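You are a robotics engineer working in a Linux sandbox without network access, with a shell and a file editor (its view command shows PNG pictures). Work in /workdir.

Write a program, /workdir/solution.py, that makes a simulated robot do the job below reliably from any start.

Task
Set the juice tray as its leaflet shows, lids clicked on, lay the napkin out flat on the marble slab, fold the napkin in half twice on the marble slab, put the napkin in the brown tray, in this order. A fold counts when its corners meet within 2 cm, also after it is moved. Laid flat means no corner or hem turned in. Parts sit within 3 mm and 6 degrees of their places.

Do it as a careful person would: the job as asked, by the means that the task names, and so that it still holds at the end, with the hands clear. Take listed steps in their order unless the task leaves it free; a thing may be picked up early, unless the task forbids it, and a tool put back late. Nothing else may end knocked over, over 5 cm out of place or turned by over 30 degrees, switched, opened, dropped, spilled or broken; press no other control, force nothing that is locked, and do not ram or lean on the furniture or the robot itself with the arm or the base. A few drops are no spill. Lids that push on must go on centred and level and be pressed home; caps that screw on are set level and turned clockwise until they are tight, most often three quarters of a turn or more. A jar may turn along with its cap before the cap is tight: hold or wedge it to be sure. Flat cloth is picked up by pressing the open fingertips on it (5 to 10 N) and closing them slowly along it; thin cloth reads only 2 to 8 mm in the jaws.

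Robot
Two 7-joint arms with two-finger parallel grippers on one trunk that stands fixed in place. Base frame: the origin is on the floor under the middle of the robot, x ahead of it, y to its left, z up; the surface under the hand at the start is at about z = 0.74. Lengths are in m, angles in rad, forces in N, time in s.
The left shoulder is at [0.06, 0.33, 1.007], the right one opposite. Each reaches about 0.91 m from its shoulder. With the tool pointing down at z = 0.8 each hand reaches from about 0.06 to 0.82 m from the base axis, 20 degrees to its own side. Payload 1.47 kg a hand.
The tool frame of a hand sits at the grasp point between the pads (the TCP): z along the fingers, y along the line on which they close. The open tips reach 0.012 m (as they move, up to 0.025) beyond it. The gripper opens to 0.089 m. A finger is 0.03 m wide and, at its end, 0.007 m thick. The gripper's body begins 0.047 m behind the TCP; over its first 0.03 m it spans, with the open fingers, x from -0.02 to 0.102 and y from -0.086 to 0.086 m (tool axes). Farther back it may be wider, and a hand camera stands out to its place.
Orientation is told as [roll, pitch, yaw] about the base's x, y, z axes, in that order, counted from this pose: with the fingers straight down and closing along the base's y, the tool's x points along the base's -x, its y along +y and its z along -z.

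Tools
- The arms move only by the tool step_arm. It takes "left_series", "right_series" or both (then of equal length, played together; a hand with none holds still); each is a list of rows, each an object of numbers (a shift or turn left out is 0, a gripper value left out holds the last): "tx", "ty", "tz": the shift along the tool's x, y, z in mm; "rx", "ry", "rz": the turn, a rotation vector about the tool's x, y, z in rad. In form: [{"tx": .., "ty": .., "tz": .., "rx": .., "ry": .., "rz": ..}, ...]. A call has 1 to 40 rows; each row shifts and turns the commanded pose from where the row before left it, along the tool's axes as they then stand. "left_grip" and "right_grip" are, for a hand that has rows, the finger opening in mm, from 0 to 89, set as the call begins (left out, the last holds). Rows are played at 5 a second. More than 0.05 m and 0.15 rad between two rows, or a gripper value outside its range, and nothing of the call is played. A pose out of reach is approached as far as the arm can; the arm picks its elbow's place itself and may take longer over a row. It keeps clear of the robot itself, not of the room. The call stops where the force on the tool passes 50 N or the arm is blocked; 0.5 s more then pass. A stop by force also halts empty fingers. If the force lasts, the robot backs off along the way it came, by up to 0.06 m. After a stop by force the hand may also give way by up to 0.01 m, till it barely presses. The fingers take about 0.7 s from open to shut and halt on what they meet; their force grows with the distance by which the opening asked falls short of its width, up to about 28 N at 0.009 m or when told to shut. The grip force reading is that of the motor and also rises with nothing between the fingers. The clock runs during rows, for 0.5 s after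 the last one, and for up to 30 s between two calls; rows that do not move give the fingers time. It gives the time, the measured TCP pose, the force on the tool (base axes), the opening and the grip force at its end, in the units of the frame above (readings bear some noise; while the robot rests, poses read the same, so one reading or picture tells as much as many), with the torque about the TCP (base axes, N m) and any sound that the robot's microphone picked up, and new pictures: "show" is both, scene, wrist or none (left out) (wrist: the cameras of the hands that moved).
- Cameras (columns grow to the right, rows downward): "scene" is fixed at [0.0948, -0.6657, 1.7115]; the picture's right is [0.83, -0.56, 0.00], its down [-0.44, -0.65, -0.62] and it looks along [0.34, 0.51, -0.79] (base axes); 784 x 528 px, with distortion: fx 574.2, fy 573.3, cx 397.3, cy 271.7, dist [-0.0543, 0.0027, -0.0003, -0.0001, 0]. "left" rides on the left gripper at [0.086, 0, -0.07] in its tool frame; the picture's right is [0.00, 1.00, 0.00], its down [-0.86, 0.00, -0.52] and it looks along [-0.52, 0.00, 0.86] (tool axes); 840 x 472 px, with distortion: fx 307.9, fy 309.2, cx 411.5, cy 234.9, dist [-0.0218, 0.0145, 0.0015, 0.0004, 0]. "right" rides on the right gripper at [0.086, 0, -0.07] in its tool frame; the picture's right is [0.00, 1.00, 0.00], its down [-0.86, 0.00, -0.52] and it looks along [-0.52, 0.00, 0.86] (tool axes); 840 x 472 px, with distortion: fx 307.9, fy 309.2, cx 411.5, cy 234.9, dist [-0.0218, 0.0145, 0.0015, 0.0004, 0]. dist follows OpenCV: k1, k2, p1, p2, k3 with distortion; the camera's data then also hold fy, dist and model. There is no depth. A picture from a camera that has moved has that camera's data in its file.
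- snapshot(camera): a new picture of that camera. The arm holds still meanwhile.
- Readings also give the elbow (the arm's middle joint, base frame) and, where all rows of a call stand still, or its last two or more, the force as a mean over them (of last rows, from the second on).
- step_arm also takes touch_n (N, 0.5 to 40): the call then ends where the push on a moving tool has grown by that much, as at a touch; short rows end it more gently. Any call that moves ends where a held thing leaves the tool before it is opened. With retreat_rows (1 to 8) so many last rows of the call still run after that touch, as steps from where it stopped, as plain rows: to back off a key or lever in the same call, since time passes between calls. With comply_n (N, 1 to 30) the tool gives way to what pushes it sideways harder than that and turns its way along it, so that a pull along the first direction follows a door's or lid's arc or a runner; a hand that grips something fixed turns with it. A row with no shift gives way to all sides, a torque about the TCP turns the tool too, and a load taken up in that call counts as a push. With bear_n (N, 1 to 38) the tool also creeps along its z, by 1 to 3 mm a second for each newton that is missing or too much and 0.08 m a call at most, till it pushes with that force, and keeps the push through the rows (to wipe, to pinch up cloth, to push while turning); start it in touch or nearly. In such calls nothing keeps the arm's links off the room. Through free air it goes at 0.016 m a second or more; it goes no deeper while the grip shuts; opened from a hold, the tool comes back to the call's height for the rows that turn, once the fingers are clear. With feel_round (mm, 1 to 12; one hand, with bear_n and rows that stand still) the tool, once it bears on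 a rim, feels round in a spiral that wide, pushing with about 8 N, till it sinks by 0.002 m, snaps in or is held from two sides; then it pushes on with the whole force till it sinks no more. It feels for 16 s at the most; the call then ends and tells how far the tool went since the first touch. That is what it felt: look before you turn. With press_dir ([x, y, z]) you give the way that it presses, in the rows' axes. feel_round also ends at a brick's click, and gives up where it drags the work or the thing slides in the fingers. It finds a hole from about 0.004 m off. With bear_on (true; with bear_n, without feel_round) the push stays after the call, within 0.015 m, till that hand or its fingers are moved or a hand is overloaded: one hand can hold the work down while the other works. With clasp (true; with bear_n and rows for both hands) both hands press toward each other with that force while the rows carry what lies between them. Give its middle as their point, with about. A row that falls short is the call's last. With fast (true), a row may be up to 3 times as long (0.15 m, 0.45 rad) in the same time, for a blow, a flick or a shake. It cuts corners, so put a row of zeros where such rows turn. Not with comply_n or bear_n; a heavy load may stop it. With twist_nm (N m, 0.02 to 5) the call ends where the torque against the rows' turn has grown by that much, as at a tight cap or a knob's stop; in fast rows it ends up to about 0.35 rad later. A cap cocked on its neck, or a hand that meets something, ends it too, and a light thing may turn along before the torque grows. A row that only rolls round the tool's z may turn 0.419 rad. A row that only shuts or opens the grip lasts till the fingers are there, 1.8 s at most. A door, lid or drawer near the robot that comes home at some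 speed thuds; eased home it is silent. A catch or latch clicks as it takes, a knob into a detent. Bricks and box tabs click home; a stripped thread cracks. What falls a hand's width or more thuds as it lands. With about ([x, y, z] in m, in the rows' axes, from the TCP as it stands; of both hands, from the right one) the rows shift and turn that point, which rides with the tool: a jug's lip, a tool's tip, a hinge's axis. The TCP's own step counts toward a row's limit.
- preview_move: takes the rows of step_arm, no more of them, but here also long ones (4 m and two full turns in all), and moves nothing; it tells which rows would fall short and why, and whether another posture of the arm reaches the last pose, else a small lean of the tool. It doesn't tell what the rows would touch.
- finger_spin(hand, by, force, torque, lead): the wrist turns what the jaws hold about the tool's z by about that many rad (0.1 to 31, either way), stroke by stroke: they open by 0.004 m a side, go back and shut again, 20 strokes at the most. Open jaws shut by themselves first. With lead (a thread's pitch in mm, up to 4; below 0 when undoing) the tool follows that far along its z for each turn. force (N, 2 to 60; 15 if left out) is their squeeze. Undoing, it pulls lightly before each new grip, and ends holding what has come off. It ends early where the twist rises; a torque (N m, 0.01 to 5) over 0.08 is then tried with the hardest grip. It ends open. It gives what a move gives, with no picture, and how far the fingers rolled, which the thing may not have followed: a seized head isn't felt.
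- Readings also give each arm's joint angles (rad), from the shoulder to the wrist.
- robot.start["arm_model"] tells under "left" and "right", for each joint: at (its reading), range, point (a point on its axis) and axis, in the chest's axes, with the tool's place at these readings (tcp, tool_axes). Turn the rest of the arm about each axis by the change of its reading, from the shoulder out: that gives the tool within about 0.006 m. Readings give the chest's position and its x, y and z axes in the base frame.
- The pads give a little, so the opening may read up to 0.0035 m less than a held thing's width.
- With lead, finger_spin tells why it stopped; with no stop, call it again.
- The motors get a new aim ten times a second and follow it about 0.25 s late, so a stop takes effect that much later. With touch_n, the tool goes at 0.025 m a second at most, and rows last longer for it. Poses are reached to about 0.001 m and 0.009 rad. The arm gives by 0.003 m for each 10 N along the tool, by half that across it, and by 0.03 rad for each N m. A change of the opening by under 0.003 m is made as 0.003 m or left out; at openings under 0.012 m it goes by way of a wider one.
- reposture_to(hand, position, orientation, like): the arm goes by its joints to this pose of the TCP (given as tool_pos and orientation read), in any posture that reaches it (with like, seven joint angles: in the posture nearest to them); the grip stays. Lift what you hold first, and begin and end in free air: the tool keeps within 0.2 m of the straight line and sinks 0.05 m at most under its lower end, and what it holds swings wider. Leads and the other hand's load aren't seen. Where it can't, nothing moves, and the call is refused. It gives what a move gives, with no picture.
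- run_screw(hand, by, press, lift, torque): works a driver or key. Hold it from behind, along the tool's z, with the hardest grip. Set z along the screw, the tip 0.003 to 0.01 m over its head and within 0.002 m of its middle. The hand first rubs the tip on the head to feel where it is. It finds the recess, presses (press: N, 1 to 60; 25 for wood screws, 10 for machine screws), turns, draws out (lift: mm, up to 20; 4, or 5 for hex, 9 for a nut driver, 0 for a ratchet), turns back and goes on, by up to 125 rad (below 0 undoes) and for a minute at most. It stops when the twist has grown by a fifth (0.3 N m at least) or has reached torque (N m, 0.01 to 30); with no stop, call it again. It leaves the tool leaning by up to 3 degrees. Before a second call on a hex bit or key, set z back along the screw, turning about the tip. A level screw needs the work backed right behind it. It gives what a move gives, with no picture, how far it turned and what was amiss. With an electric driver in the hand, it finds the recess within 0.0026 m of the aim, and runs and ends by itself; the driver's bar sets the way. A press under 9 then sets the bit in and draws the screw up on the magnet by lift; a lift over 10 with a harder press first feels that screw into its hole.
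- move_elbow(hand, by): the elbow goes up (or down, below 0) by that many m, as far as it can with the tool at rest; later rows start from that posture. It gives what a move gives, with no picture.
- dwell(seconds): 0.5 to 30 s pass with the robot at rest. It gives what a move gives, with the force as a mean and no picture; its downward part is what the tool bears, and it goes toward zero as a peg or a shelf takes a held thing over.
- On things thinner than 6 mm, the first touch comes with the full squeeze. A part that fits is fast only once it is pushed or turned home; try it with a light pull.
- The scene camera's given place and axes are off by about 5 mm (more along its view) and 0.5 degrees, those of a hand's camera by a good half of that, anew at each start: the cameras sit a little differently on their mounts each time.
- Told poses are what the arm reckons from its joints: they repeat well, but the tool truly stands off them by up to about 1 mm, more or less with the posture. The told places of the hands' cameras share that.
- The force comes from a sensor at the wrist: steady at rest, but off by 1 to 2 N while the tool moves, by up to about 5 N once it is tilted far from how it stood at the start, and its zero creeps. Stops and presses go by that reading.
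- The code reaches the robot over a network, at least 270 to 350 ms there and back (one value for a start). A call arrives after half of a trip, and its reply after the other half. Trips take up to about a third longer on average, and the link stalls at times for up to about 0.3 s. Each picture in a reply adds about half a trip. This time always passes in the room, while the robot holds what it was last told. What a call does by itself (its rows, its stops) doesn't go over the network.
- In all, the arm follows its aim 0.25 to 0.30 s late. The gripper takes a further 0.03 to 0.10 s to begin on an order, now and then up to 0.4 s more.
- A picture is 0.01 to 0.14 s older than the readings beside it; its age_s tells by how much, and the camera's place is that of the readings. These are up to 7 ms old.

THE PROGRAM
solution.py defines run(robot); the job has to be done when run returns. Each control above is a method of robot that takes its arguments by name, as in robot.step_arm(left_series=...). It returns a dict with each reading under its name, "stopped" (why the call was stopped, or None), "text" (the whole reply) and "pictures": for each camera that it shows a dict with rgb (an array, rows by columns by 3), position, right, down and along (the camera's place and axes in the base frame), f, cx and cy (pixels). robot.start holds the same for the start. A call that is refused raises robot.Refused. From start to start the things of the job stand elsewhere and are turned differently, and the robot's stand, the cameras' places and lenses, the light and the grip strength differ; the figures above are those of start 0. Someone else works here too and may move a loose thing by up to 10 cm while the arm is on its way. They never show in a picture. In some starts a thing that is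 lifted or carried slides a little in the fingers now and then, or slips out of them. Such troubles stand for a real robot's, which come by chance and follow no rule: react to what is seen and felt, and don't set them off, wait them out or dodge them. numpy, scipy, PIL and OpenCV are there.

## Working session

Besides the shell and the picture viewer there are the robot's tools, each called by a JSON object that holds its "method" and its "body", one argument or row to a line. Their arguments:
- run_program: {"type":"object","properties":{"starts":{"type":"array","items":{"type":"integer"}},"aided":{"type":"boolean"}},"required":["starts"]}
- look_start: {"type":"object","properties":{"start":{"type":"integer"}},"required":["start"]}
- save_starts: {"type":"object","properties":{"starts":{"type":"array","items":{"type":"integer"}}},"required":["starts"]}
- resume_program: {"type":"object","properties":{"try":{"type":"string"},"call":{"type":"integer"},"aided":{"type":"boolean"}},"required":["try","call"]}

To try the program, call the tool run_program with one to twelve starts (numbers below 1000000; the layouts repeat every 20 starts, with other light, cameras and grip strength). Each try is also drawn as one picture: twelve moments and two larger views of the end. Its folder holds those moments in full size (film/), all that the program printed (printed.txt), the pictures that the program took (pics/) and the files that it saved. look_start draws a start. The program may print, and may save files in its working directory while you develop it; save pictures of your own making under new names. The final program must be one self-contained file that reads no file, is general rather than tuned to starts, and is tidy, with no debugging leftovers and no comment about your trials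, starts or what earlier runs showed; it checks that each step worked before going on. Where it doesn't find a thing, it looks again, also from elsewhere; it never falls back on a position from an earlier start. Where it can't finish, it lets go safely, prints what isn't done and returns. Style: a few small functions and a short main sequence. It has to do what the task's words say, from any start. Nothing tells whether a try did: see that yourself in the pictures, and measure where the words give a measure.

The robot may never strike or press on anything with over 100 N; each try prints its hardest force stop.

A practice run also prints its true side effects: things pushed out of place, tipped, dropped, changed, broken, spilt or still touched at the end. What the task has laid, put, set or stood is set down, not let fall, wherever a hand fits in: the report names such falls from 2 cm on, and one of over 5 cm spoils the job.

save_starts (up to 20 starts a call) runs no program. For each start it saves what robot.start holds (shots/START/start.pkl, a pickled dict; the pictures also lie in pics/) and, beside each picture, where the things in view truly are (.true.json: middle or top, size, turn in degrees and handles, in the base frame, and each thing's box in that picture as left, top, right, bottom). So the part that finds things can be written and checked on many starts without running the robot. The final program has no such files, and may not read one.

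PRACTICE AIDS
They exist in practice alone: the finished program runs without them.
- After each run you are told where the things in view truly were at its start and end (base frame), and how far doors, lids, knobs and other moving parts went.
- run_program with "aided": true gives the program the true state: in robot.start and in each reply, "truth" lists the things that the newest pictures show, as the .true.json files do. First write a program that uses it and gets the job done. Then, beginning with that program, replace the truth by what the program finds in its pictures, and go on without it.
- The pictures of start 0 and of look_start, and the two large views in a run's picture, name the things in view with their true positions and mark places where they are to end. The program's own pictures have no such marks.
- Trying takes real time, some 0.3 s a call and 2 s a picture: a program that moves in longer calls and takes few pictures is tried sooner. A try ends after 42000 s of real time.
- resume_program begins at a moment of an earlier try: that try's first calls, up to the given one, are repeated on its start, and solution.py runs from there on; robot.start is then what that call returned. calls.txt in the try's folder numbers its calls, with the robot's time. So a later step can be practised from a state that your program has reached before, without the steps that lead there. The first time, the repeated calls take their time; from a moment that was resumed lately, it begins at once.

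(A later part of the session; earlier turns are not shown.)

```bash
cd /workdir; cat src/d_napkin.py
```

```text
# ---------------------------------------------------------------- seeing the napkin

SIDE = 0.273
JUT = 0.024                       # how far a folded end is slid out over the table's edge
PINCH = 0.038                     # the opening that raises one even loop of this cloth
NEAR_LEFT = 2.45
ROUNDS = 18  #D
#F ROUNDS = 24
HANDS = ("left", "right")
OUTWARD = {"left": 1, "right": -1}


class Sheet:
    """The napkin as one view shows it on the table: its outline and the box round that."""

    def __init__(self, view, centre):
        self.points = lattice(centre - 0.36, centre + 0.36, 0.001, TABLE + 0.002)
        pixels = view.pixels(self.points)
        self.top = cv2.remap(view.rgb, pixels, None, cv2.INTER_LINEAR) + 8.0
        self.blueness = np.log(self.top[..., 2] / self.top[..., 0]) * view.shows(pixels)
        mask = ndimage.binary_opening(self.blueness > 0.36, iterations=2).astype(np.uint8)
        contours = cv2.findContours(mask, cv2.RETR_EXTERNAL, cv2.CHAIN_APPROX_NONE)[0]
        contour = max(contours, key=cv2.contourArea, default=np.zeros((1, 1, 2), np.int32))
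        self.outline = lookup(self.points, contour[:, 0])[:, :2]
        self.share = 1e-6 * cv2.contourArea(contour) / SIDE ** 2
        self.centroid = self.outline.mean(0)
        self.angle = np.radians((45 - cv2.minAreaRect(contour)[2]) % 90 - 45)
        self.axes = np.array([towards(self.angle), towards(self.angle + np.pi / 2)])
        local = self.outline @ self.axes.T
        self.size, self.middle = np.ptp(local, axis=0), (local.min(0) + local.max(0)) / 2 @ self.axes

    def corner(self, ahead, left):
        """The outline's point that lies farthest along one of the box's diagonals."""
        return self.outline[(self.outline @ (vec(ahead, left) @ self.axes)).argmax()]

    def end(self, left):
        """The middle between the two left corners, or the two right ones."""
        return (self.corner(1, left) + self.corner(-1, left)) / 2

    def sides(self):
        """The lengths of the far, right, near and left side."""
        corners = np.array([self.corner(*way) for way in ((1, 1), (1, -1), (-1, -1), (-1, 1))])
        return apart(corners, np.roll(corners, -1, 0))

    def skew(self):
        """How much longer the diagonal through the far left corner is than the other one."""
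        return apart(self.corner(1, 1), self.corner(-1, -1)) - apart(self.corner(-1, 1), self.corner(1, -1))

    def bluntest(self):
        """How far the bluntest corner falls short of the box's corner, and its heading."""
        ways = [vec(ahead, left) for ahead in (1, -1) for left in (1, -1)]
        return max((unit(way) @ (way * self.size / 2 - self.axes @ (self.corner(*way) - self.middle)), heading(way @ self.axes))
                   for way in ways)

    def tips(self):
        """The outline's sharp points, each with the heading into the cloth and how far it is from square."""
        def spokes(reach):
            before, after = (unit(np.roll(self.outline, k, 0) - self.outline) for k in (reach, -reach))
            return (heading(before.T) - heading(after.T)) % (2 * np.pi), heading((before + after).T)

        (angle, inward), (wide, _) = spokes(26), spokes(52)
        sharp = (angle == ndimage.minimum_filter1d(angle, 41, mode="wrap")) & (angle < 2.8)
        return list(zip(self.outline[sharp], inward[sharp], (abs(angle - 1.6) + abs(wide - 1.6))[sharp]))

    def best_corner(self, side, liking):
        """The tip most like a corner whose neighbour shows too, with some liking for one side of the napkin."""
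        def cost(tip):
            point, inward, flaw = tip
            neighbour = point + SIDE * towards(inward - np.pi / 4)
            hem = min(0.5 * other[2] + 6 * apart(other[0], neighbour) for other in tips)
            return flaw + min(hem, 0.8) + liking * abs(wrapped(heading(point - self.centroid) - side))

        tips = self.tips()
        return min(tips, key=cost)


def make_way(rig, hand, place):
    """Takes a hand aside, so that the other one can get to a place."""
    side = OUTWARD[hand]
    if side * (rig.aim[hand][0][1] - place[1]) < 0.35:
        rig.rise(hand, 0.96)
        rig.go(hand, (vec(0.38, place[1] + 0.45 * side, 1.0), frame(-side * 1.9)))


def look_down(rig, hand, centre):
    side = OUTWARD[hand]
    make_way(rig, HANDS[side > 0], centre)
    rig.rise(hand, 0.88 if side > 0 else 0.98)
    rig.go(hand, reaching(hand, at(centre - (0, 0.085 * side), TABLE + 0.25), -side * np.pi / 2, (0, 0.45 * side)), grip=OPEN)
    return Sheet(rig.look(hand), centre)


def table_edge(rig, slab):
    """The y at which the wood ends, to the left of the slab."""
    sheet = look_down(rig, "left", slab + (0, 0.2))
    profile, y = np.median(sheet.blueness[220:500], 0), sheet.points[0, :, 1]
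    return y[(ndimage.gaussian_filter1d(profile, 2, order=1) * (abs(y - slab[1] - 0.28) < 0.1)).argmax()]


# ---------------------------------------------------------------- handling cloth

def paths(way):
    """Each hand's list of poses, from a list of both hands' poses."""
    return {hand: [poses[hand] for poses in way] for hand in way[0]}


def sideways(x, y, height, lean):
    """A pose of the left hand with its fingers leaning along y."""
    return tipped(vec(x, y, TABLE + height), frame(np.pi, (0, lean)))


def press(rig, spots, opening, force):
    """Sets the fingertips down on the cloth; spots holds each hand's place and yaw."""
    low = {}
    for hand, (spot, yaw) in spots.items():
        rig.go(hand, reaching(hand, at(spot, TABLE + 0.07), yaw), grip=opening)
        position, axes = reaching(hand, at(spot, TABLE + 0.007), yaw)
        tips_back = 0.013 * (max(opening - 0.02, 0) / 0.069) ** 2.2
        low[hand] = [(position + (abs(axes[2, :2]) @ (0.015, opening / 2 + 0.007) - tips_back) * UP, axes)]
    rig.move(low, step=0.03)
    rig.shift(spots, hold=4, bear_n=force)


def shut(rig, hands, **options):
    """Shuts the fingers on cloth, anew where they have halted with little force."""
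    for _ in range(3):
        rig.shift(hands, grip=0, hold=1)
        log('   shut', hold_state(rig, hands))  #D
        hands = [hand for hand in hands if rig.state[hand + "_grasp_force"] < 15 or rig.width(hand) > 0.008]
        if not hands:
            break
        rig.shift(hands, grip=max(map(rig.width, hands)) + 0.004, hold=2, **options)


def keep_cloth(rig, hands):
    for hand in hands:
        keep_hold(rig, hand, 0.0005)


def pinch(rig, spots, opening):
    press(rig, spots, opening, 8)
    rig.shift(spots, grip=0.0045, hold=2, bear_n=8)
    shut(rig, list(spots), bear_n=3)
    rig.shift(spots, 0.02 * UP, step=0.01)
    keep_cloth(rig, spots)


def slide(rig, spots, opening, shifts, turn=0.0):
    """Shifts and turns the cloth under lightly pressing fingertips."""
    press(rig, spots, opening, 3)
    ways = {}
    for (hand, (_, yaw)), shift in zip(spots.items(), shifts):
        tip = rig.aim[hand][0] + TIP * rig.aim[hand][1][:, 2]
        ways[hand] = [reaching(hand, tip + at(shift, 0) * part, yaw + turn * part) for part in (0.25, 0.5, 0.75, 1)]
    rig.move(ways, step=0.012, bear_n=3)
    rig.shift(spots, 0.05 * UP)


def scoop(rig, x, edge):
    """Takes an end that juts out over the table's edge by its faces, lifting it where it droops."""
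    rig.go("left", sideways(x, edge + 0.06, 0.1, -0.6))
    rig.move({"left": [sideways(x, edge + 0.05, -0.008, -1.6), sideways(x, edge + 0.001, -0.008, -1.6)]}, grip=0.054)
    rig.move({"left": [sideways(x, edge + 0.002, 0.01, -1.6), sideways(x, edge + 0.003, 0.024, -1.57)]}, step=0.008)
    rig.move({"left": [sideways(x, edge + 0.003, 0.01, -1.55)]}, grip=0.014, hold=1)
    shut(rig, ["left"])
    log('NOTE scoop', hold_state(rig, ['left']), rig.force('left'))  #D
    keep_cloth(rig, ["left"])


def set_down(rig, hand):
    """Lowers whatever a hand still holds, opens it and lifts it clear."""
    if 0.0005 < rig.width(hand) < 0.06 and rig.state[hand + "_grasp_force"] > 10:
        rig.shift([hand], min(TABLE + 0.05 - rig.aim[hand][0][2], 0) * UP, touch_n=4)
    rig.shift([hand], grip=min(rig.width(hand) + 0.03, OPEN), hold=2)
    rig.rise(hand, 0.86)


# ---------------------------------------------------------------- the napkin's steps

class Napkin:
    """The steps of the napkin's work, each with the check of what it should leave."""

    def __init__(self, rig, slab, tray):
        self.rig, self.slab, self.tray = rig, slab, tray
        log('   TRAY', mm(tray))  #D
        rig.reposture("left", at(slab, 1.0), 4.4)
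        tag('edge')  #D
        self.edge = table_edge(rig, slab)
        log('   EDGE', mm(self.edge - slab[1]))  #D
        self.spreads, self.drags, self.pulls, self.combed, self.doubled, self.turn_left = 0, 5, 0, True, False, 0.0
        self.find(slab + (0.2, 0.05))

    def look_at(self, place):
        self.sheet = look_down(self.rig, "right" if place[1] < self.slab[1] - 0.2 else "left", place)

    def find(self, centre):
        """Looks at the napkin where it should be, else wherever it may have got to."""
        for place in (centre, self.slab, self.slab + (0.2, 0), self.slab + (0, 0.2), self.tray):
            self.look_at(place)
            if self.sheet.share > 0.05:
                if apart(self.sheet.middle, place) > 0.06:
                    self.look_at(self.sheet.middle)
                show(self.sheet)  #D
                return
        raise Trouble("the napkin was not found")

    def take_corner(self, hand, tip):
        """Pinches a corner across the hem that leads to the other hand."""
        point, inward, flaw = tip
        log('   corner', hand, mm(point), round(flaw, 2))  #D
        along, across = inward - OUTWARD[hand] * np.pi / 4, inward + OUTWARD[hand] * np.pi / 4
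        pinch(self.rig, {hand: (point + 0.018 * towards(along) + 0.032 * towards(across), along)}, PINCH)

    def twirl(self, spot, goal, turn):
        """Slides the napkin by one spot to a goal, turning it on the way."""
        slide(self.rig, {"left": (spot, bearing("left", spot) + np.pi - turn / 2)}, 0.085, [goal - spot], turn)

    def turn_round(self):
        """Turns the napkin till its best corner points to the near left."""
        spot, goal = self.sheet.centroid, self.slab + (0.05, 0)
        turn = wrapped(NEAR_LEFT - heading(self.sheet.best_corner(2.4 * self.spreads, 0.1)[0] - spot))
        log('NOTE turn', round(turn, 2))  #D
        self.twirl(spot, goal, turn)
        tag('turned')  #D
        self.find(goal)

    def spread(self):
        """Takes the napkin by two neighbouring corners, lets it hang and lays it down toward the robot."""
        def hem(x, height):
            return {hand: reaching(hand, at(self.slab + (x, 0.01 + 0.114 * side), TABLE + height), -side * np.pi / 2)
                    for hand, side in OUTWARD.items()}

        rig, near = self.rig, np.clip((0.39, 0.33), self.slab + (-0.125, 0.08), self.slab + (-0.09, 0.13))
        self.spreads, self.drags, self.pulls, self.combed = self.spreads + 1, 0, 0, False
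        tip = self.sheet.best_corner(NEAR_LEFT, 2)
        self.take_corner("left", tip)
        rig.rise("left", TABLE + min(0.075, 0.3 * apart(tip[0], near)))
        rig.go("left", reaching("left", at(near, TABLE + 0.04), -np.pi / 2), step=0.025)
        keep_cloth(rig, ["left"])
        rig.go("right", reaching("right", at(near + (0.03, -0.29), TABLE + 0.22), 1.57, (0, -0.4)), grip=OPEN)
        tag('second')  #D
        sheet = Sheet(rig.look("right"), near)
        show(sheet)  #D
        tips = [tip for tip in sheet.tips() if apart(tip[0], near) > 0.16 and tip[0][1] < near[1] - 0.08]
        if not tips:
            raise Slipped
        self.take_corner("right", min(tips, key=lambda tip: tip[0][1] + abs(apart(tip[0], near) - 0.24) + 0.06 * tip[2]))
        rig.move(paths([hem(-0.03, 0.1), hem(0.05, 0.2), hem(0.1, 0.26), hem(0.17, 0.26)]), step=0.025, hold=2)
        log('   hang', hold_state(rig, HANDS), rig.force('left'), rig.force('right'))  #D
        keep_cloth(rig, HANDS)
        rig.move(paths([hem(0.17, 0.23), hem(0.12, 0.205), hem(0.07, 0.16), hem(-0.02, 0.075), hem(-0.135, 0.03),
                        hem(-0.13, 0.016), hem(-0.12, 0.008)]), step=0.02)
        rig.shift(HANDS, grip=PINCH, hold=3)
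        rig.shift(HANDS, 0.08 * UP)

    def shake_out(self):
        """Lifts the napkin by its top layer, so that its folds fall open, and trails it onto the slab."""
        rig, spot = self.rig, self.sheet.centroid
        make_way(rig, "right", spot)
        rig.go("left", reaching("left", at(spot, 0.9), bearing("left", spot) + np.pi))
        pinch(rig, {"left": (spot, bearing("left", spot) + np.pi)}, PINCH)
        log('NOTE shake', hold_state(rig, ['left']))  #D
        rig.go("left", reaching("left", at(spot, TABLE + 0.3), bearing("left", spot) + np.pi), step=0.025)
        way = [reaching("left", at(self.slab + (x, 0), TABLE + height), np.pi) for x, height in
               ((0.14, 0.3), (0.13, 0.22), (0.06, 0.12), (-0.05, 0.015))]
        rig.go("left", way[0], step=0.025, hold=3)
        rig.move({"left": way[1:]}, step=0.025)
        rig.shift(["left"], grip=PINCH, hold=2)
        self.doubled = False

    def smooth(self):
        """Draws two corners away from the rest, which rolls out the ridges and brings the napkin onto the slab."""
        sheet = self.sheet
        ahead = 1 if sheet.corner(1, 1)[0] + sheet.corner(1, -1)[0] < 2 * self.slab[0] + SIDE + 0.012 else -1
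        corners = {hand: sheet.corner(ahead, side) for hand, side in OUTWARD.items()}
        span = apart(*corners.values())
        span += np.clip(SIDE - 0.003 - span, 0, 0.03)
        shifts = [self.slab + (ahead * (SIDE / 2 + 0.012), side * span / 2) - corners[hand] for hand, side in OUTWARD.items()]
        needed = np.clip(SIDE + 0.005 - min(sheet.sides()[1::2]), 0.025, 0.07)
        extra = vec(ahead * max(needed - ahead * np.mean(shifts, 0)[0], 0), 0)
        spots = {hand: (corners[hand] - (0.025 * ahead, 0.028 * side) @ sheet.axes, -side * np.pi / 2)
                 for hand, side in OUTWARD.items()}
        slide(self.rig, spots, 0.02, [shift + extra for shift in shifts])
        self.drags += 1

    def square_up(self):
        """Pulls the ends of the shorter diagonal apart."""
        sheet, skew = self.sheet, self.sheet.skew()
        ways = {hand: vec(-side * np.sign(skew), side) for hand, side in OUTWARD.items()}
        spots = {hand: (sheet.corner(*way) - 0.026 * way @ sheet.axes, -way[1] * np.pi / 2) for hand, way in ways.items()}
        log('NOTE square', mm(skew))  #D
        slide(self.rig, spots, 0.02, [(abs(skew) / 4 + 0.003) * unit(way @ sheet.axes) for way in ways.values()])
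        self.pulls += 1

    def comb(self):
        """Slides a tucked corner out over the table's edge and back, which turns it out."""
        out, turn = vec(self.slab[0] + 0.02, self.edge - 0.085), wrapped(np.pi / 2 - self.sheet.bluntest()[1])
        log('NOTE comb', round(turn, 2))  #D
        self.twirl(self.sheet.middle, out, turn)
        tag('combing'); show(look_down(self.rig, "left", out))  #D
        self.twirl(out, self.slab, np.pi / 4)
        self.drags, self.combed = 0, True

    def lay_flat(self):
        if self.is_smooth():
            self.square_up()
        elif not self.combed and self.drags > 1 and 0.015 < self.sheet.bluntest()[0] < 0.055:
            self.comb()
        elif self.drags < 5 and self.sheet.share > (0.7, 0.86, 0.9, 0.92, 0.93)[self.drags]:
            self.smooth()
        elif self.doubled or self.sheet.centroid[1] < self.slab[1] - 0.12:
            self.shake_out()
        else:
            if self.spreads:
                self.turn_round()
            self.spread()
        return self.slab

    def is_smooth(self):
        """Whether the napkin, smoothed both ways, shows in full on the slab, with even sides."""
        sheet = self.sheet
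        even = np.ptp(sheet.sides()) < 0.004 + 0.001 * (self.drags + self.pulls) and sheet.share > 0.95 - 0.004 * self.drags
        return self.drags > 1 and even and sheet.bluntest()[0] < 0.015 and abs(sheet.outline - self.slab).max() < 0.172

    def is_flat(self):
        return self.is_smooth() and abs(self.sheet.skew()) < 0.005 * (1 + self.pulls)

    def fold_once(self):
        """Lifts the napkin by its midline and lays the two hanging halves down together."""
        def crease(x, height, lean=0.0):
            return {hand: reaching(hand, at(goal + (x, side * half), TABLE + height), -side * np.pi / 2, (lean, 0))
                    for hand, side in OUTWARD.items()}

        rig, across = self.rig, unit(self.sheet.end(1) - self.sheet.end(-1))
        spots = {hand: (self.sheet.end(side) - 0.028 * side * across + (0.002, 0), heading(-side * across))
                 for hand, side in OUTWARD.items()}
        half, goal = apart(spots["left"][0], spots["right"][0]) / 2, vec(max(0.35, self.slab[0] - 0.145) + 0.025, self.slab[1])
        pinch(rig, spots, PINCH)
        self.doubled = True
        rig.move(paths([crease(self.sheet.middle[0] - goal[0], 0.14), crease(0.2, 0.145)]), step=0.025, hold=3)
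        keep_cloth(rig, HANDS)
        rig.move(paths([crease(0.19, 0.122), crease(0.15, 0.104, 0.05), crease(0.095, 0.083, 0.15),
                        crease(0.04, 0.045, 0.35), crease(0, 0.014, 0.55)]), step=0.02)
        rig.shift(HANDS, grip=0.02, hold=1)
        rig.move(paths([crease(-0.035, 0.032, 0.55), crease(-0.035, 0.1, 0.3), crease(0, 0.2)]), step=0.02)
        rig.reposture("right", at(self.slab * (0, 1) + (0.36, -0.45), 1.05), 1.5)
        rig.reposture("left", at(self.slab, 1.0), 4.4)
        return goal + (0.04, 0)

    def is_strip(self):
        return self.is_folded(SIDE / 2 + 0.002, SIDE)

    def is_folded(self, depth, width):
        """Whether the outline is a full box of that size; an end that juts out may droop."""
        sheet = self.sheet
        misfit = sheet.size - (depth, width)
        misfit[1] -= max(min(misfit[1], 0), -0.025) * (sheet.end(1)[1] > self.edge)
        return abs(misfit).max() < 0.016 and sheet.share * SIDE ** 2 > 0.88 * sheet.size.prod()

    def juts(self, width):
        return abs(self.sheet.end(-1)[1] + width - self.edge - JUT) < 0.01 and abs(self.sheet.angle) < 0.07

    def slide_strip(self):
        """Slides the strip till its left end juts out over the table's edge."""
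        sheet = self.sheet
        spot = sheet.end(-1) + min(SIDE - 0.06, self.edge - 0.03 - sheet.end(-1)[1]) * sheet.axes[1]
        goal = vec(max(0.35, self.slab[0] - 0.155) + SIDE / 4, self.edge + JUT - SIDE + apart(spot, sheet.end(-1)))
        slide(self.rig, {"left": (spot, sheet.angle - np.pi / 2)}, 0.075, [goal - spot], -sheet.angle)
        return vec(goal[0], self.edge - 0.1)

    def fold_again(self):
        """Takes the strip's jutting end by its faces and turns it over like a page."""
        rig, far = self.rig, self.sheet.corner(1, -1)
        start = vec(self.sheet.corner(1, 1)[0] - 0.05, self.edge + 0.003)
        goal = vec(far[0] - 0.05, 2 * self.sheet.end(-1)[1] + SIDE - 0.007 - start[1])
        scoop(rig, start[0], self.edge)
        way = ((0.02, 0.02, -1.2), (0.12, 0.05, -0.8), (0.3, 0.075, -0.3), (0.55, 0.075, 0.15), (0.8, 0.05, 0.55),
               (0.95, 0.027, 0.8), (1, 0.015, 0.9))
        rig.move({"left": [sideways(*(start + part * (goal - start)), height, lean) for part, height, lean in way]},
                 step=0.02, touch_n=12)
        log('   paged', hold_state(rig, ["left"]), rig.force("left"))  #D
        rig.shift(["left"], grip=0.012, hold=2)
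        rig.move({"left": [sideways(*(goal - (0, 0.035)), 0.018, 0.9), sideways(*(goal - (0, 0.05)), 0.1, 0.3)]}, step=0.015)
        self.turn_left = np.pi
        return goal + (-0.023, 0.04)

    def is_packet(self):
        return self.is_folded(SIDE / 2 + 0.004, SIDE / 2 + 0.002)

    def slide_packet(self):
        """Slides and turns the packet till its open end juts out over the table's edge."""
        sheet, goal = self.sheet, vec(max(0.36, self.slab[0] - 0.1), self.edge + JUT - SIDE / 4)
        turn, self.turn_left = -sheet.angle - self.turn_left, 0.0
        spot = sheet.end(-1) + SIDE / 4 * sheet.axes[1]
        slide(self.rig, {"left": (spot, sheet.angle - np.pi / 2)}, 0.075, [goal - spot], turn)
        return goal

    def put_in_tray(self):
        """Scoops up the packet's jutting end, takes it by its faces and lays the packet into the tray."""
        rig, x, edge, (to_x, to_y) = self.rig, self.sheet.corner(-1, 1)[0] + 0.052, self.edge, self.tray - (0.012, 0)
        scoop(rig, x, edge)
        rig.move({"left": [sideways(x, edge + 0.008, 0.03, -1.3), sideways(x, edge - 0.02, 0.08, -0.8),
                           sideways(x, edge - 0.06, 0.16, -0.3), sideways(to_x, to_y - 0.07, 0.16, -0.3)]}, step=0.025)
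        keep_cloth(rig, ["left"])
        way = ((-0.068, 0.126, -0.3), (-0.04, 0.102, -0.45), (0.005, 0.066, -0.65), (0.045, 0.022, -0.75))
        rig.move({"left": [sideways(to_x, to_y + y, height, lean) for y, height, lean in way]}, step=0.015, touch_n=12)
        log('   laid', hold_state(rig, ["left"]), rig.force("left"))  #D
        rig.shift(["left"], grip=rig.width("left") + 0.014, hold=2)
        rig.move({"left": [sideways(to_x, to_y + 0.075, 0.038, -0.75), sideways(to_x, to_y + 0.09, 0.1, -0.4),
                           sideways(to_x, to_y + 0.09, 0.22, 0)]}, step=0.015)
        return self.tray

    def is_in_tray(self):
        return self.is_packet() and abs(self.sheet.outline - self.tray).max() < 0.105


def do_napkin(rig, slab, tray):
    """Takes the steps in turn; a step that has changed nothing is repeated, a spoilt fold begun anew."""
    napkin, stage = Napkin(rig, slab, tray), 0
    steps = ((napkin.lay_flat, napkin.is_flat), (napkin.fold_once, napkin.is_strip),
             (napkin.slide_strip, lambda: napkin.is_strip() and napkin.juts(SIDE)), (napkin.fold_again, napkin.is_packet),
             (napkin.slide_packet, lambda: napkin.is_packet() and napkin.juts(SIDE / 2)), (napkin.put_in_tray, napkin.is_in_tray))
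    for _ in range(ROUNDS):
        step, done = steps[stage]
        try:
            log('STEP', step.__name__, f"t={rig.state['time']:.0f}")  #D
            place = step()
        except Slipped:
            log('   SLIPPED', hold_state(rig, HANDS))  #D
            print("The fingers lost the napkin or did not get it.")
            for hand in HANDS:
                set_down(rig, hand)
            place = slab
        tag(step.__name__)  #D
        napkin.find(place)
        while stage >= 0 and not steps[stage][1]():
            stage -= 1
        stage += 1
        if stage == len(steps):
            return
    raise Trouble("the napkin is not folded and in the tray")
```

```bash
cd /workdir; cat src/z_main.py src/build.py src/hooks.py; cat dev/x_d.py dev/x_t.py; ls runs | tail -30; nproc; free -g
```

```text
def run(robot):
    robot = spy_on(robot)  #D
    rig = Rig(robot)
    try:
        scene = Scene(rig, find_slab(rig))
        log('SLAB', mm(scene.slab), truth('marble slab'))  #D
        set_tray(scene)
        do_napkin(rig, scene.slab, scene.tray()[0])
        print("The tray is set and the folded napkin lies in it.")
    except (Trouble, robot.Refused) as trouble:
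        log(traceback.format_exc()[-400:])  #D
        print(f"Not finished: {trouble}; the steps after that are not done either.")
        for hand in HANDS:
            set_down(rig, hand)
    for hand in HANDS:
        rig.park(hand)
    log('END', f"t={rig.state['time']:.0f}")  #D
# build.py dev [extra main file] | final
import sys,glob,re
mode=sys.argv[1]; fs=sorted(glob.glob('/workdir/src/[a-z]_*.py'))
src='\n\n\n'.join(open(f).read().strip('\n') for f in fs)+'\n'
if mode=='final':
    src='\n'.join(l for l in src.split('\n') if not l.rstrip().endswith('#D')).replace('#F ','')
else:
    src=src.replace('\nTABLE = 0.74','\n'+open('/workdir/src/hooks.py').read()+'\nTABLE = 0.74',1)
    if len(sys.argv)>2: src+='\n\n'+open(sys.argv[2]).read()
open('/workdir/dev/sol.py','w').write(src)
if mode!='lib': open('/workdir/solution.py','w').write(src)
compile(src,'solution.py','exec'); print('built',mode,len(src.split('\n')),'lines')
# dev hooks, pasted before the sources in a dev build
import sys; sys.path.insert(0,'/workdir/dev')
import time, os, pickle, builtins, traceback
np.set_printoptions(precision=3,suppress=True,linewidth=200,legacy='1.25')
_log=None
def log(*a):
    global _log
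    if _log is None: _log=open('log.txt','a',buffering=1)
    builtins.print(*a,file=_log)
def mm(v,d=0):
    if v is None: return 'None'
    v=np.round(np.array(v,float)*1000,d)
    return str((v.astype(int) if d==0 else v).tolist()).replace(' ','')
def variant(t):
    k=0
    while True:
        try: os.mkdir(f'/tmp/var_{t}_{k}'); log('VARIANT',k); return k
        except FileExistsError: k+=1
SPY=None
class Spy:
    def __init__(s,robot):
        s.r=robot; s.start=robot.start; s.Refused=robot.Refused; s.n=0; s.t0=time.time(); s.truth={}; s.keep(robot.start); s.tag=''; s.np=0; s.all=open('calls.log','a',buffering=1)
    def keep(s,st):
        if st.get('truth'):
            for n in {t['name'] for t in st['truth']}: s.truth[n]=[t for t in st['truth'] if t['name']==n]
    def __getattr__(s,name):
        f=getattr(s.r,name)
        def call(**kw):
            try: st=f(**kw)
            except s.Refused as e: log('REFUSED',name,str(e)[:200]); raise
            s.n+=1; s.keep(st)
            if name=='snapshot':
                s.np+=1; p=st['pictures'][kw['camera']]; fn=f"p{s.np:03d}_{kw['camera'][0]}_{s.tag}"
                pickle.dump({**p,'rgb':cv2.imencode('.jpg',p['rgb'][...,::-1],[1,97])[1],'truth':st.get('truth')},open(fn+'.pkl','wb'))
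                builtins.print(f'[{s.n}] pic',fn,file=s.all)
            elif 'time' in st:
                hs=[h for h in ('left','right') if h+'_series' in kw or kw.get('hand')==h]
                o=f"[{s.n}] t={st['time']:.0f} "+(name+' ' if name!='step_arm' else '')+' '.join(f"{k}={v}" for k,v in kw.items() if not k.endswith('_series') and not k.endswith('_grip') and k not in('like','position','orientation','hand'))
                for h in hs:
                    j=st[h+'_joint angles']
                    o+=f" |{h[0]} {mm(st[h+'_tool_pos'])} F{np.round(st[h+'_force'],1).tolist()} w{st[h+'_grip_width']*1000:.1f} g{st[h+'_grasp_force']:.0f}"+(f" FLIP{np.round(j,1).tolist()}" if j[5]<0.1 or abs(j[4])>1.5 or abs(j[2])>2.5 else '')
                ex={k:v for k,v in st.items() if k not in ('text','truth','pictures','time','stopped') and not k.startswith(('left_','right_','chest','left joints','right joints','stopped in'))}
                o+=f" {(st['stopped'] or '')[:130]} {str(ex)[:160] if ex else ''} W{time.time()-s.t0:.0f}"
                builtins.print(o,file=s.all)
                ex.pop('stops so far',0)
                if (ex and ex!={'heard':'snap'}) or (st['stopped'] and 'touch_n' not in kw): log(o)
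            return st
        return call
def spy_on(robot):
    global SPY
    SPY=Spy(robot); return SPY
def tag(t):
    if SPY: SPY.tag=t.replace(' ','')
_N={'shaker':'white spice shaker','orange cup':'orange juice cup','green cup':'green juice cup','orange lid':'orange cup lid','green lid':'green cup lid','first straw':'steel straw','second straw':'steel straw','beaker':'black pulp beaker','pusher':'green pusher'}
def _t(name,near):
    ts=SPY.truth.get(_N.get(name,name),[]) if SPY else []
    if not ts: return None
    return ts[0] if near is None else min(ts,key=lambda t:np.linalg.norm(np.array(t['centre'][:2])-near[:2]))
def err(name,base):
    t=_t(name,base); return '' if t is None or base is None else 'err'+mm(base[:2]-t['centre'][:2])
def truth(name,near=None):
    t=_t(name,near); return '' if t is None else f"true{mm(t.get('centre',t.get('top')))} t{t.get('tilt','')}"
OFFSET={}
def offset(name): return OFFSET.pop(name,0)
def hold_state(rig,hs): return ' '.join(f"{h[0]}:w{rig.width(h)*1000:.1f},g{rig.state[h+'_grasp_force']:.0f}" for h in hs)
def tskew(c):
    c=c[:,:2]; m=c-c.mean(0); c=c[[int(np.argmax(m@w)) for w in((1,-1),(-1,-1),(-1,1),(1,1))]]
    return f'D{(apart(c[3],c[1])-apart(c[0],c[2]))*1000:.0f}'
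def nap():
    t=SPY.truth.get('napkin') if SPY else None
    if not t: return ''
    c=np.array(t[0]['own_corners']); d=lambda i,j:np.linalg.norm(c[i]-c[j])
    g=sorted([d(0,1),d(1,2),d(2,3),d(3,0),d(0,2),d(1,3)])
    return f"open {t[0]['lies_open']} top {mm(t[0]['top_z']-0.74)} "+(f"gaps {mm(g[:2])}" if g[1]<0.06 and g[5]>0.15 else f"gap {mm(g[5])}" if g[5]<=0.15 else tskew(c))
def show(s): log(f'  [{SPY.n}] SHEET p{SPY.np}',SPY.tag,'mid',mm(s.middle),'size',mm(s.size),'ang',round(s.angle,2),'area',round(s.share,3),"sides",mm(s.sides()),'|',nap(),f'd{s.skew()*1000:.0f}' if s.share>0.85 else '')
V={'rounds':12,'depth':0.032,'open':0.038,'shake':1,'release':1}
def in_truth(h):
    p,ax=h.rig.pose('right'); t=_t(h.name,p)
    if t is None: return ''
    b,a=h.in_tool(h.seating); c=b+h.kind.height/2*a
    return f"cerr{mm(c-(np.array(t['centre'])-p)@ax)} t{t.get('tilt')}"
FAULTS={}
def inject(rig,h,pose):
    """dev faults: FAULTS[name]=[(leg, kind, size)]"""
    h.leg=getattr(h,'leg',-1)+1; f=FAULTS.get(h.name)
    if not f or f[0][0]!=h.leg: return
    _,k,v=f.pop(0); log('   FAULT',k,v); w=rig.width('right'); p,ax=rig.aim['right']
    if k=='drop':
        rig.go('right',(p+v*(pose[0]-p),ax@turned(v*turn_between(ax,pose[1]))),step=0.025); rig.shift(['right'],grip=w+0.02,hold=1); rig.shift(['right'],0.03*UP); rig.shift(['right'],grip=0,hold=2); raise Slipped
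    rig.shift(['right'],grip=w+0.008,hold=1)
    if k=='slide': rig.shift(['right'],v*UP)
    if k=='pitch': a2=ax@turned((0,v,0)); rig.move({'right':[(p+(ax-a2)[:,2]*PADS,a2)]})
    rig.shift(['right'],grip=0,hold=2); rig.shift(['right'],0.01*UP)
    if k=='pitch': rig.move({'right':[(p+0.015*UP,ax)]})
def run(robot):
    robot = spy_on(robot); rig = Rig(robot); k = variant('d58'); r = np.random.default_rng(k)
    scene = Scene(rig, find_slab(rig))
    for name, onto, level in (LEAFLET[i] for i in (3, 4, 0, 2)):
        try:
            scene.locate('middle ring', lambda p: np.pi) if not scene.places else 0
            hold, base, yaw = pick(scene, name)
            goal = at(scene.places[onto if 'ring' in onto else 'near ring'], level)
            spot = goal + r.uniform(0.1, 0.6) * (base - goal) * (1, 1, 0) + (0, 0.03 * ('lid' in name), 0)
            carry(scene, hold, spot, yaw)
            if 'lid' in name or r.random() < 0.7:
                p, ax = rig.aim['right']; rig.go('right', (p + 0.02 * UP, frame(yaw, r.uniform(0.5, 0.9) * towards(bearing('right', p) + r.choice([-1.6, 1.6])))))
            rig.shift(['right'], grip=rig.width('right') + 0.025, hold=3)
            centre = rig.pose('right')[0][:2]; scene.places.pop(name); scene.set.append(name)
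            rig.rise('right', 1.0); tag('fell' + name)
            for y in bearing("right", centre) + vec(1.1, np.pi, 5.2): rig.look("right", reaching("right", at(centre - 0.02 * towards(y), 0.98), y))
            log('FELL', name, mm(centre), truth(name))
        except (Trouble, Slipped): log(traceback.format_exc()[-200:])
def run(robot):
    robot = spy_on(robot); rig = Rig(robot); k = variant('t57'); r = np.random.default_rng(k)
    for name in list(LOOSE)[:7]:
        c = r.integers(3); lid = 'lid' in name
        if c == 1: FAULTS[name] = [(0, 'slide', round(r.uniform(0.004, 0.008 if lid else 0.016), 3))]
        if c == 2 and 'straw' not in name: FAULTS[name] = [(0, 'pitch', round(r.choice([-1, 1]) * r.uniform(0.06, 0.2), 2))]
    try:
        scene = Scene(rig, find_slab(rig)); set_tray(scene)
    except Trouble: log(traceback.format_exc()[-300:])
054_start53
054_start54
054_start55
054_start56
054_start57
054_start58
054_start59
054_start60
054_start61
054_start62
054_start63
055_start64
055_start65
055_start66
055_start67
055_start68
055_start69
055_start70
055_start71
056_start64
057_start19
057_start31
057_start4
057_start44
057_start65
057_start71
058_start1
058_start2
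058_start3
058_start7
2
               total        used        free      shared  buff/cache   available
Mem:               3           0           3           0           0           3
Swap:              0           0           0
```

```bash
cd /workdir; python src/build.py dev; cat dev/sm.py dev/hd.py dev/dn.py dev/nv.py
```

```text
built dev 1288 lines
#!/usr/bin/env python
"""compact napkin summary: sm.py RUN [starts] [-n maxsteps]"""
import sys,re,glob
a=sys.argv[1:]; n=99
if '-n' in a: i=a.index('-n'); n=int(a[i+1]); a=a[:i]+a[i+2:]
run=a[0]; ds=sorted(glob.glob(f'/workdir/runs/{run}_start*'),key=lambda d:int(d.split('start')[1].split('_')[0]))
for d in ds:
    s=d.split('start')[1]
    if a[1:] and s not in a[1:]: continue
    try: L=open(d+'/log.txt').read().split('\n')
    except FileNotFoundError: print('==',s,'no log'); continue
    out=[];cur='';k=0;on=False;odd=0
    for l in L:
        if 'EDGE' in l: on=True
        if not on: continue
        if l.startswith('STEP'):
            out.append(cur+(f' !{odd}' if odd else '')); odd=0; k+=1
            if k>n: cur='...'; break
            cur=' '+l.split()[1][:12]
        elif 'SHEET' in l:
            m=re.search(r'SHEET (p\d+) (\S*) .*size (\S+) ang (\S+) area (\S+) sides (\S+) \|(.*)',l)
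            t=re.sub(r'\[\[.*','',m[7]).replace('open ','o').replace('top ','h').strip()
            cur+=f" {m[1]} {m[5][:4]}"+(f" {m[3]}" if 'lay_flat' not in m[2] and m[2] not in('second','edge','turned') else f" {m[6]}" if float(m[5])>0.85 else '')+f" ({t})"
        elif l.startswith('   corner'): p=l.split(); cur+=f" {p[1][0].upper()}{p[3]}"
        elif l.startswith('   hang'): cur+=' hang '+'/'.join(re.findall(r'w([\d.]+)',l))
        elif 'SLIPPED' in l: cur+=' SLIP'
        elif l.startswith('NOTE'): cur+=l[4:]
        elif 'out of reach' in l or 'stopped in' in l or 'REFUSED' in l: odd+=1
        elif 'Trouble' in l or 'Error' in l: cur+=' '+l[-60:]
    out.append(cur+(f' !{odd}' if odd else ''))
    print('==',s,'\n'.join(out))
# hd.py RUN [starts]: faults, in-hand estimates and landings per part
import sys,glob,re
for d in sorted(glob.glob(f'/workdir/runs/{sys.argv[1]}_start*'),key=lambda d:int(d.split('start')[1])):
    if sys.argv[2:] and d.split('start')[1] not in sys.argv[2:]: continue
    o=''
    for l in open(d+'/log.txt'):
        p=l.split()
        if 'gripped' in l and '[' in l: o+='\n  '+''.join(w[0] for w in p[1:3] if w.isalpha())
        elif 'FAULT' in l: o+=f' F:{p[1][0]}{p[2]}'
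        elif l.startswith('   held'):
            m=re.search(r'slide (\S+) pivot (\S+) fit \[(.*?)\] bias \S+ ?(?:cerr(\S+) t(\d+))?',l); f=[float(x) for x in m[3].split()]
            if float(m[1]) or float(m[2]) or 'F:' in o[-9:]: o+=f' <s{m[1]} p{m[2]} +{f[0]-f[1]:.2f} e{m[4]} t{m[5]}>'
        elif l.startswith('   down'): o+=' %d'%round(float(re.search(r',([-\d.]+)\]',l)[1]))
        elif 'SLIPPED' in l and ':w' not in l: o+=' SLIP'
        elif 'SET ' in l and 'False' in l: o+=' NO'
        elif l.startswith('NOTE') and 'EDGE' not in o: o+=l[4:].rstrip()
        elif 'EDGE' in l: break
    print(d.split('start')[1],' |'.join(x.strip()[:330] for x in o.split('\n')))
# dn.py RUN...: landing heights per part
import sys,glob,re
for run in sys.argv[1:]:
  for d in sorted(glob.glob(f'/workdir/runs/{run}_start*'),key=lambda d:int(d.split('start')[1])):
    o=''
    for l in open(d+'/log.txt'):
        if 'gripped' in l and '[' in l: o+=' |'+''.join(w[0] for w in l.split()[1:3] if w.isalpha())
        elif l.startswith('   down'): o+=' %d'%round(float(re.search(r',([-\d.]+)\]',l)[1]))
        elif 'SLIPPED' in l and ':w' not in l: o+=' SLIP'
        elif 'SET ' in l and 'False' in l: o+=' NO'
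    print(d.split('/')[-1].replace('start',''),o[:150])
# nv.py 'run:picglob,...' cols [scale] -> top views of the napkin
from n1 import *
ims=[];ls=[]
for spec in sys.argv[1].split(','):
    r,g=spec.split(':')
    for d in sorted(glob.glob('/workdir/runs/'+r+('' if 'start' in r else '*')),key=lambda d:int(d.split('start')[1])):
      for gg in g.split('+'):
        for fn in sorted(glob.glob(d+'/*'+gg+'*.pkl')):
            p=loadpic(fn); v=View(p,np.zeros(6)); s=Sheet(v,v.origin[:2]); s=Sheet(v,s.middle); h=int(sys.argv[4]) if len(sys.argv)>4 else 175
            im=np.clip(s.top-8,0,255).astype(np.uint8)[...,::-1].copy()
            for t in p['truth'] or []:
                if t['name']=='napkin':
                    for c in t['own_corners']: cv2.circle(im,tuple(((np.array(c[:2])-s.points[0,0,:2])*1000)[::-1].astype(int).tolist()),2,(0,0,255),-1)
            ims.append(im[360-h:360+h,360-h:360+h][::-1,::-1].copy()); ls.append(d.split('start')[1]+' '+fn.split('/')[-1][2:-4])
mont(ims,'m1.png',int(sys.argv[2]),float(sys.argv[3]) if len(sys.argv)>3 else 1.0,labels=ls)
```

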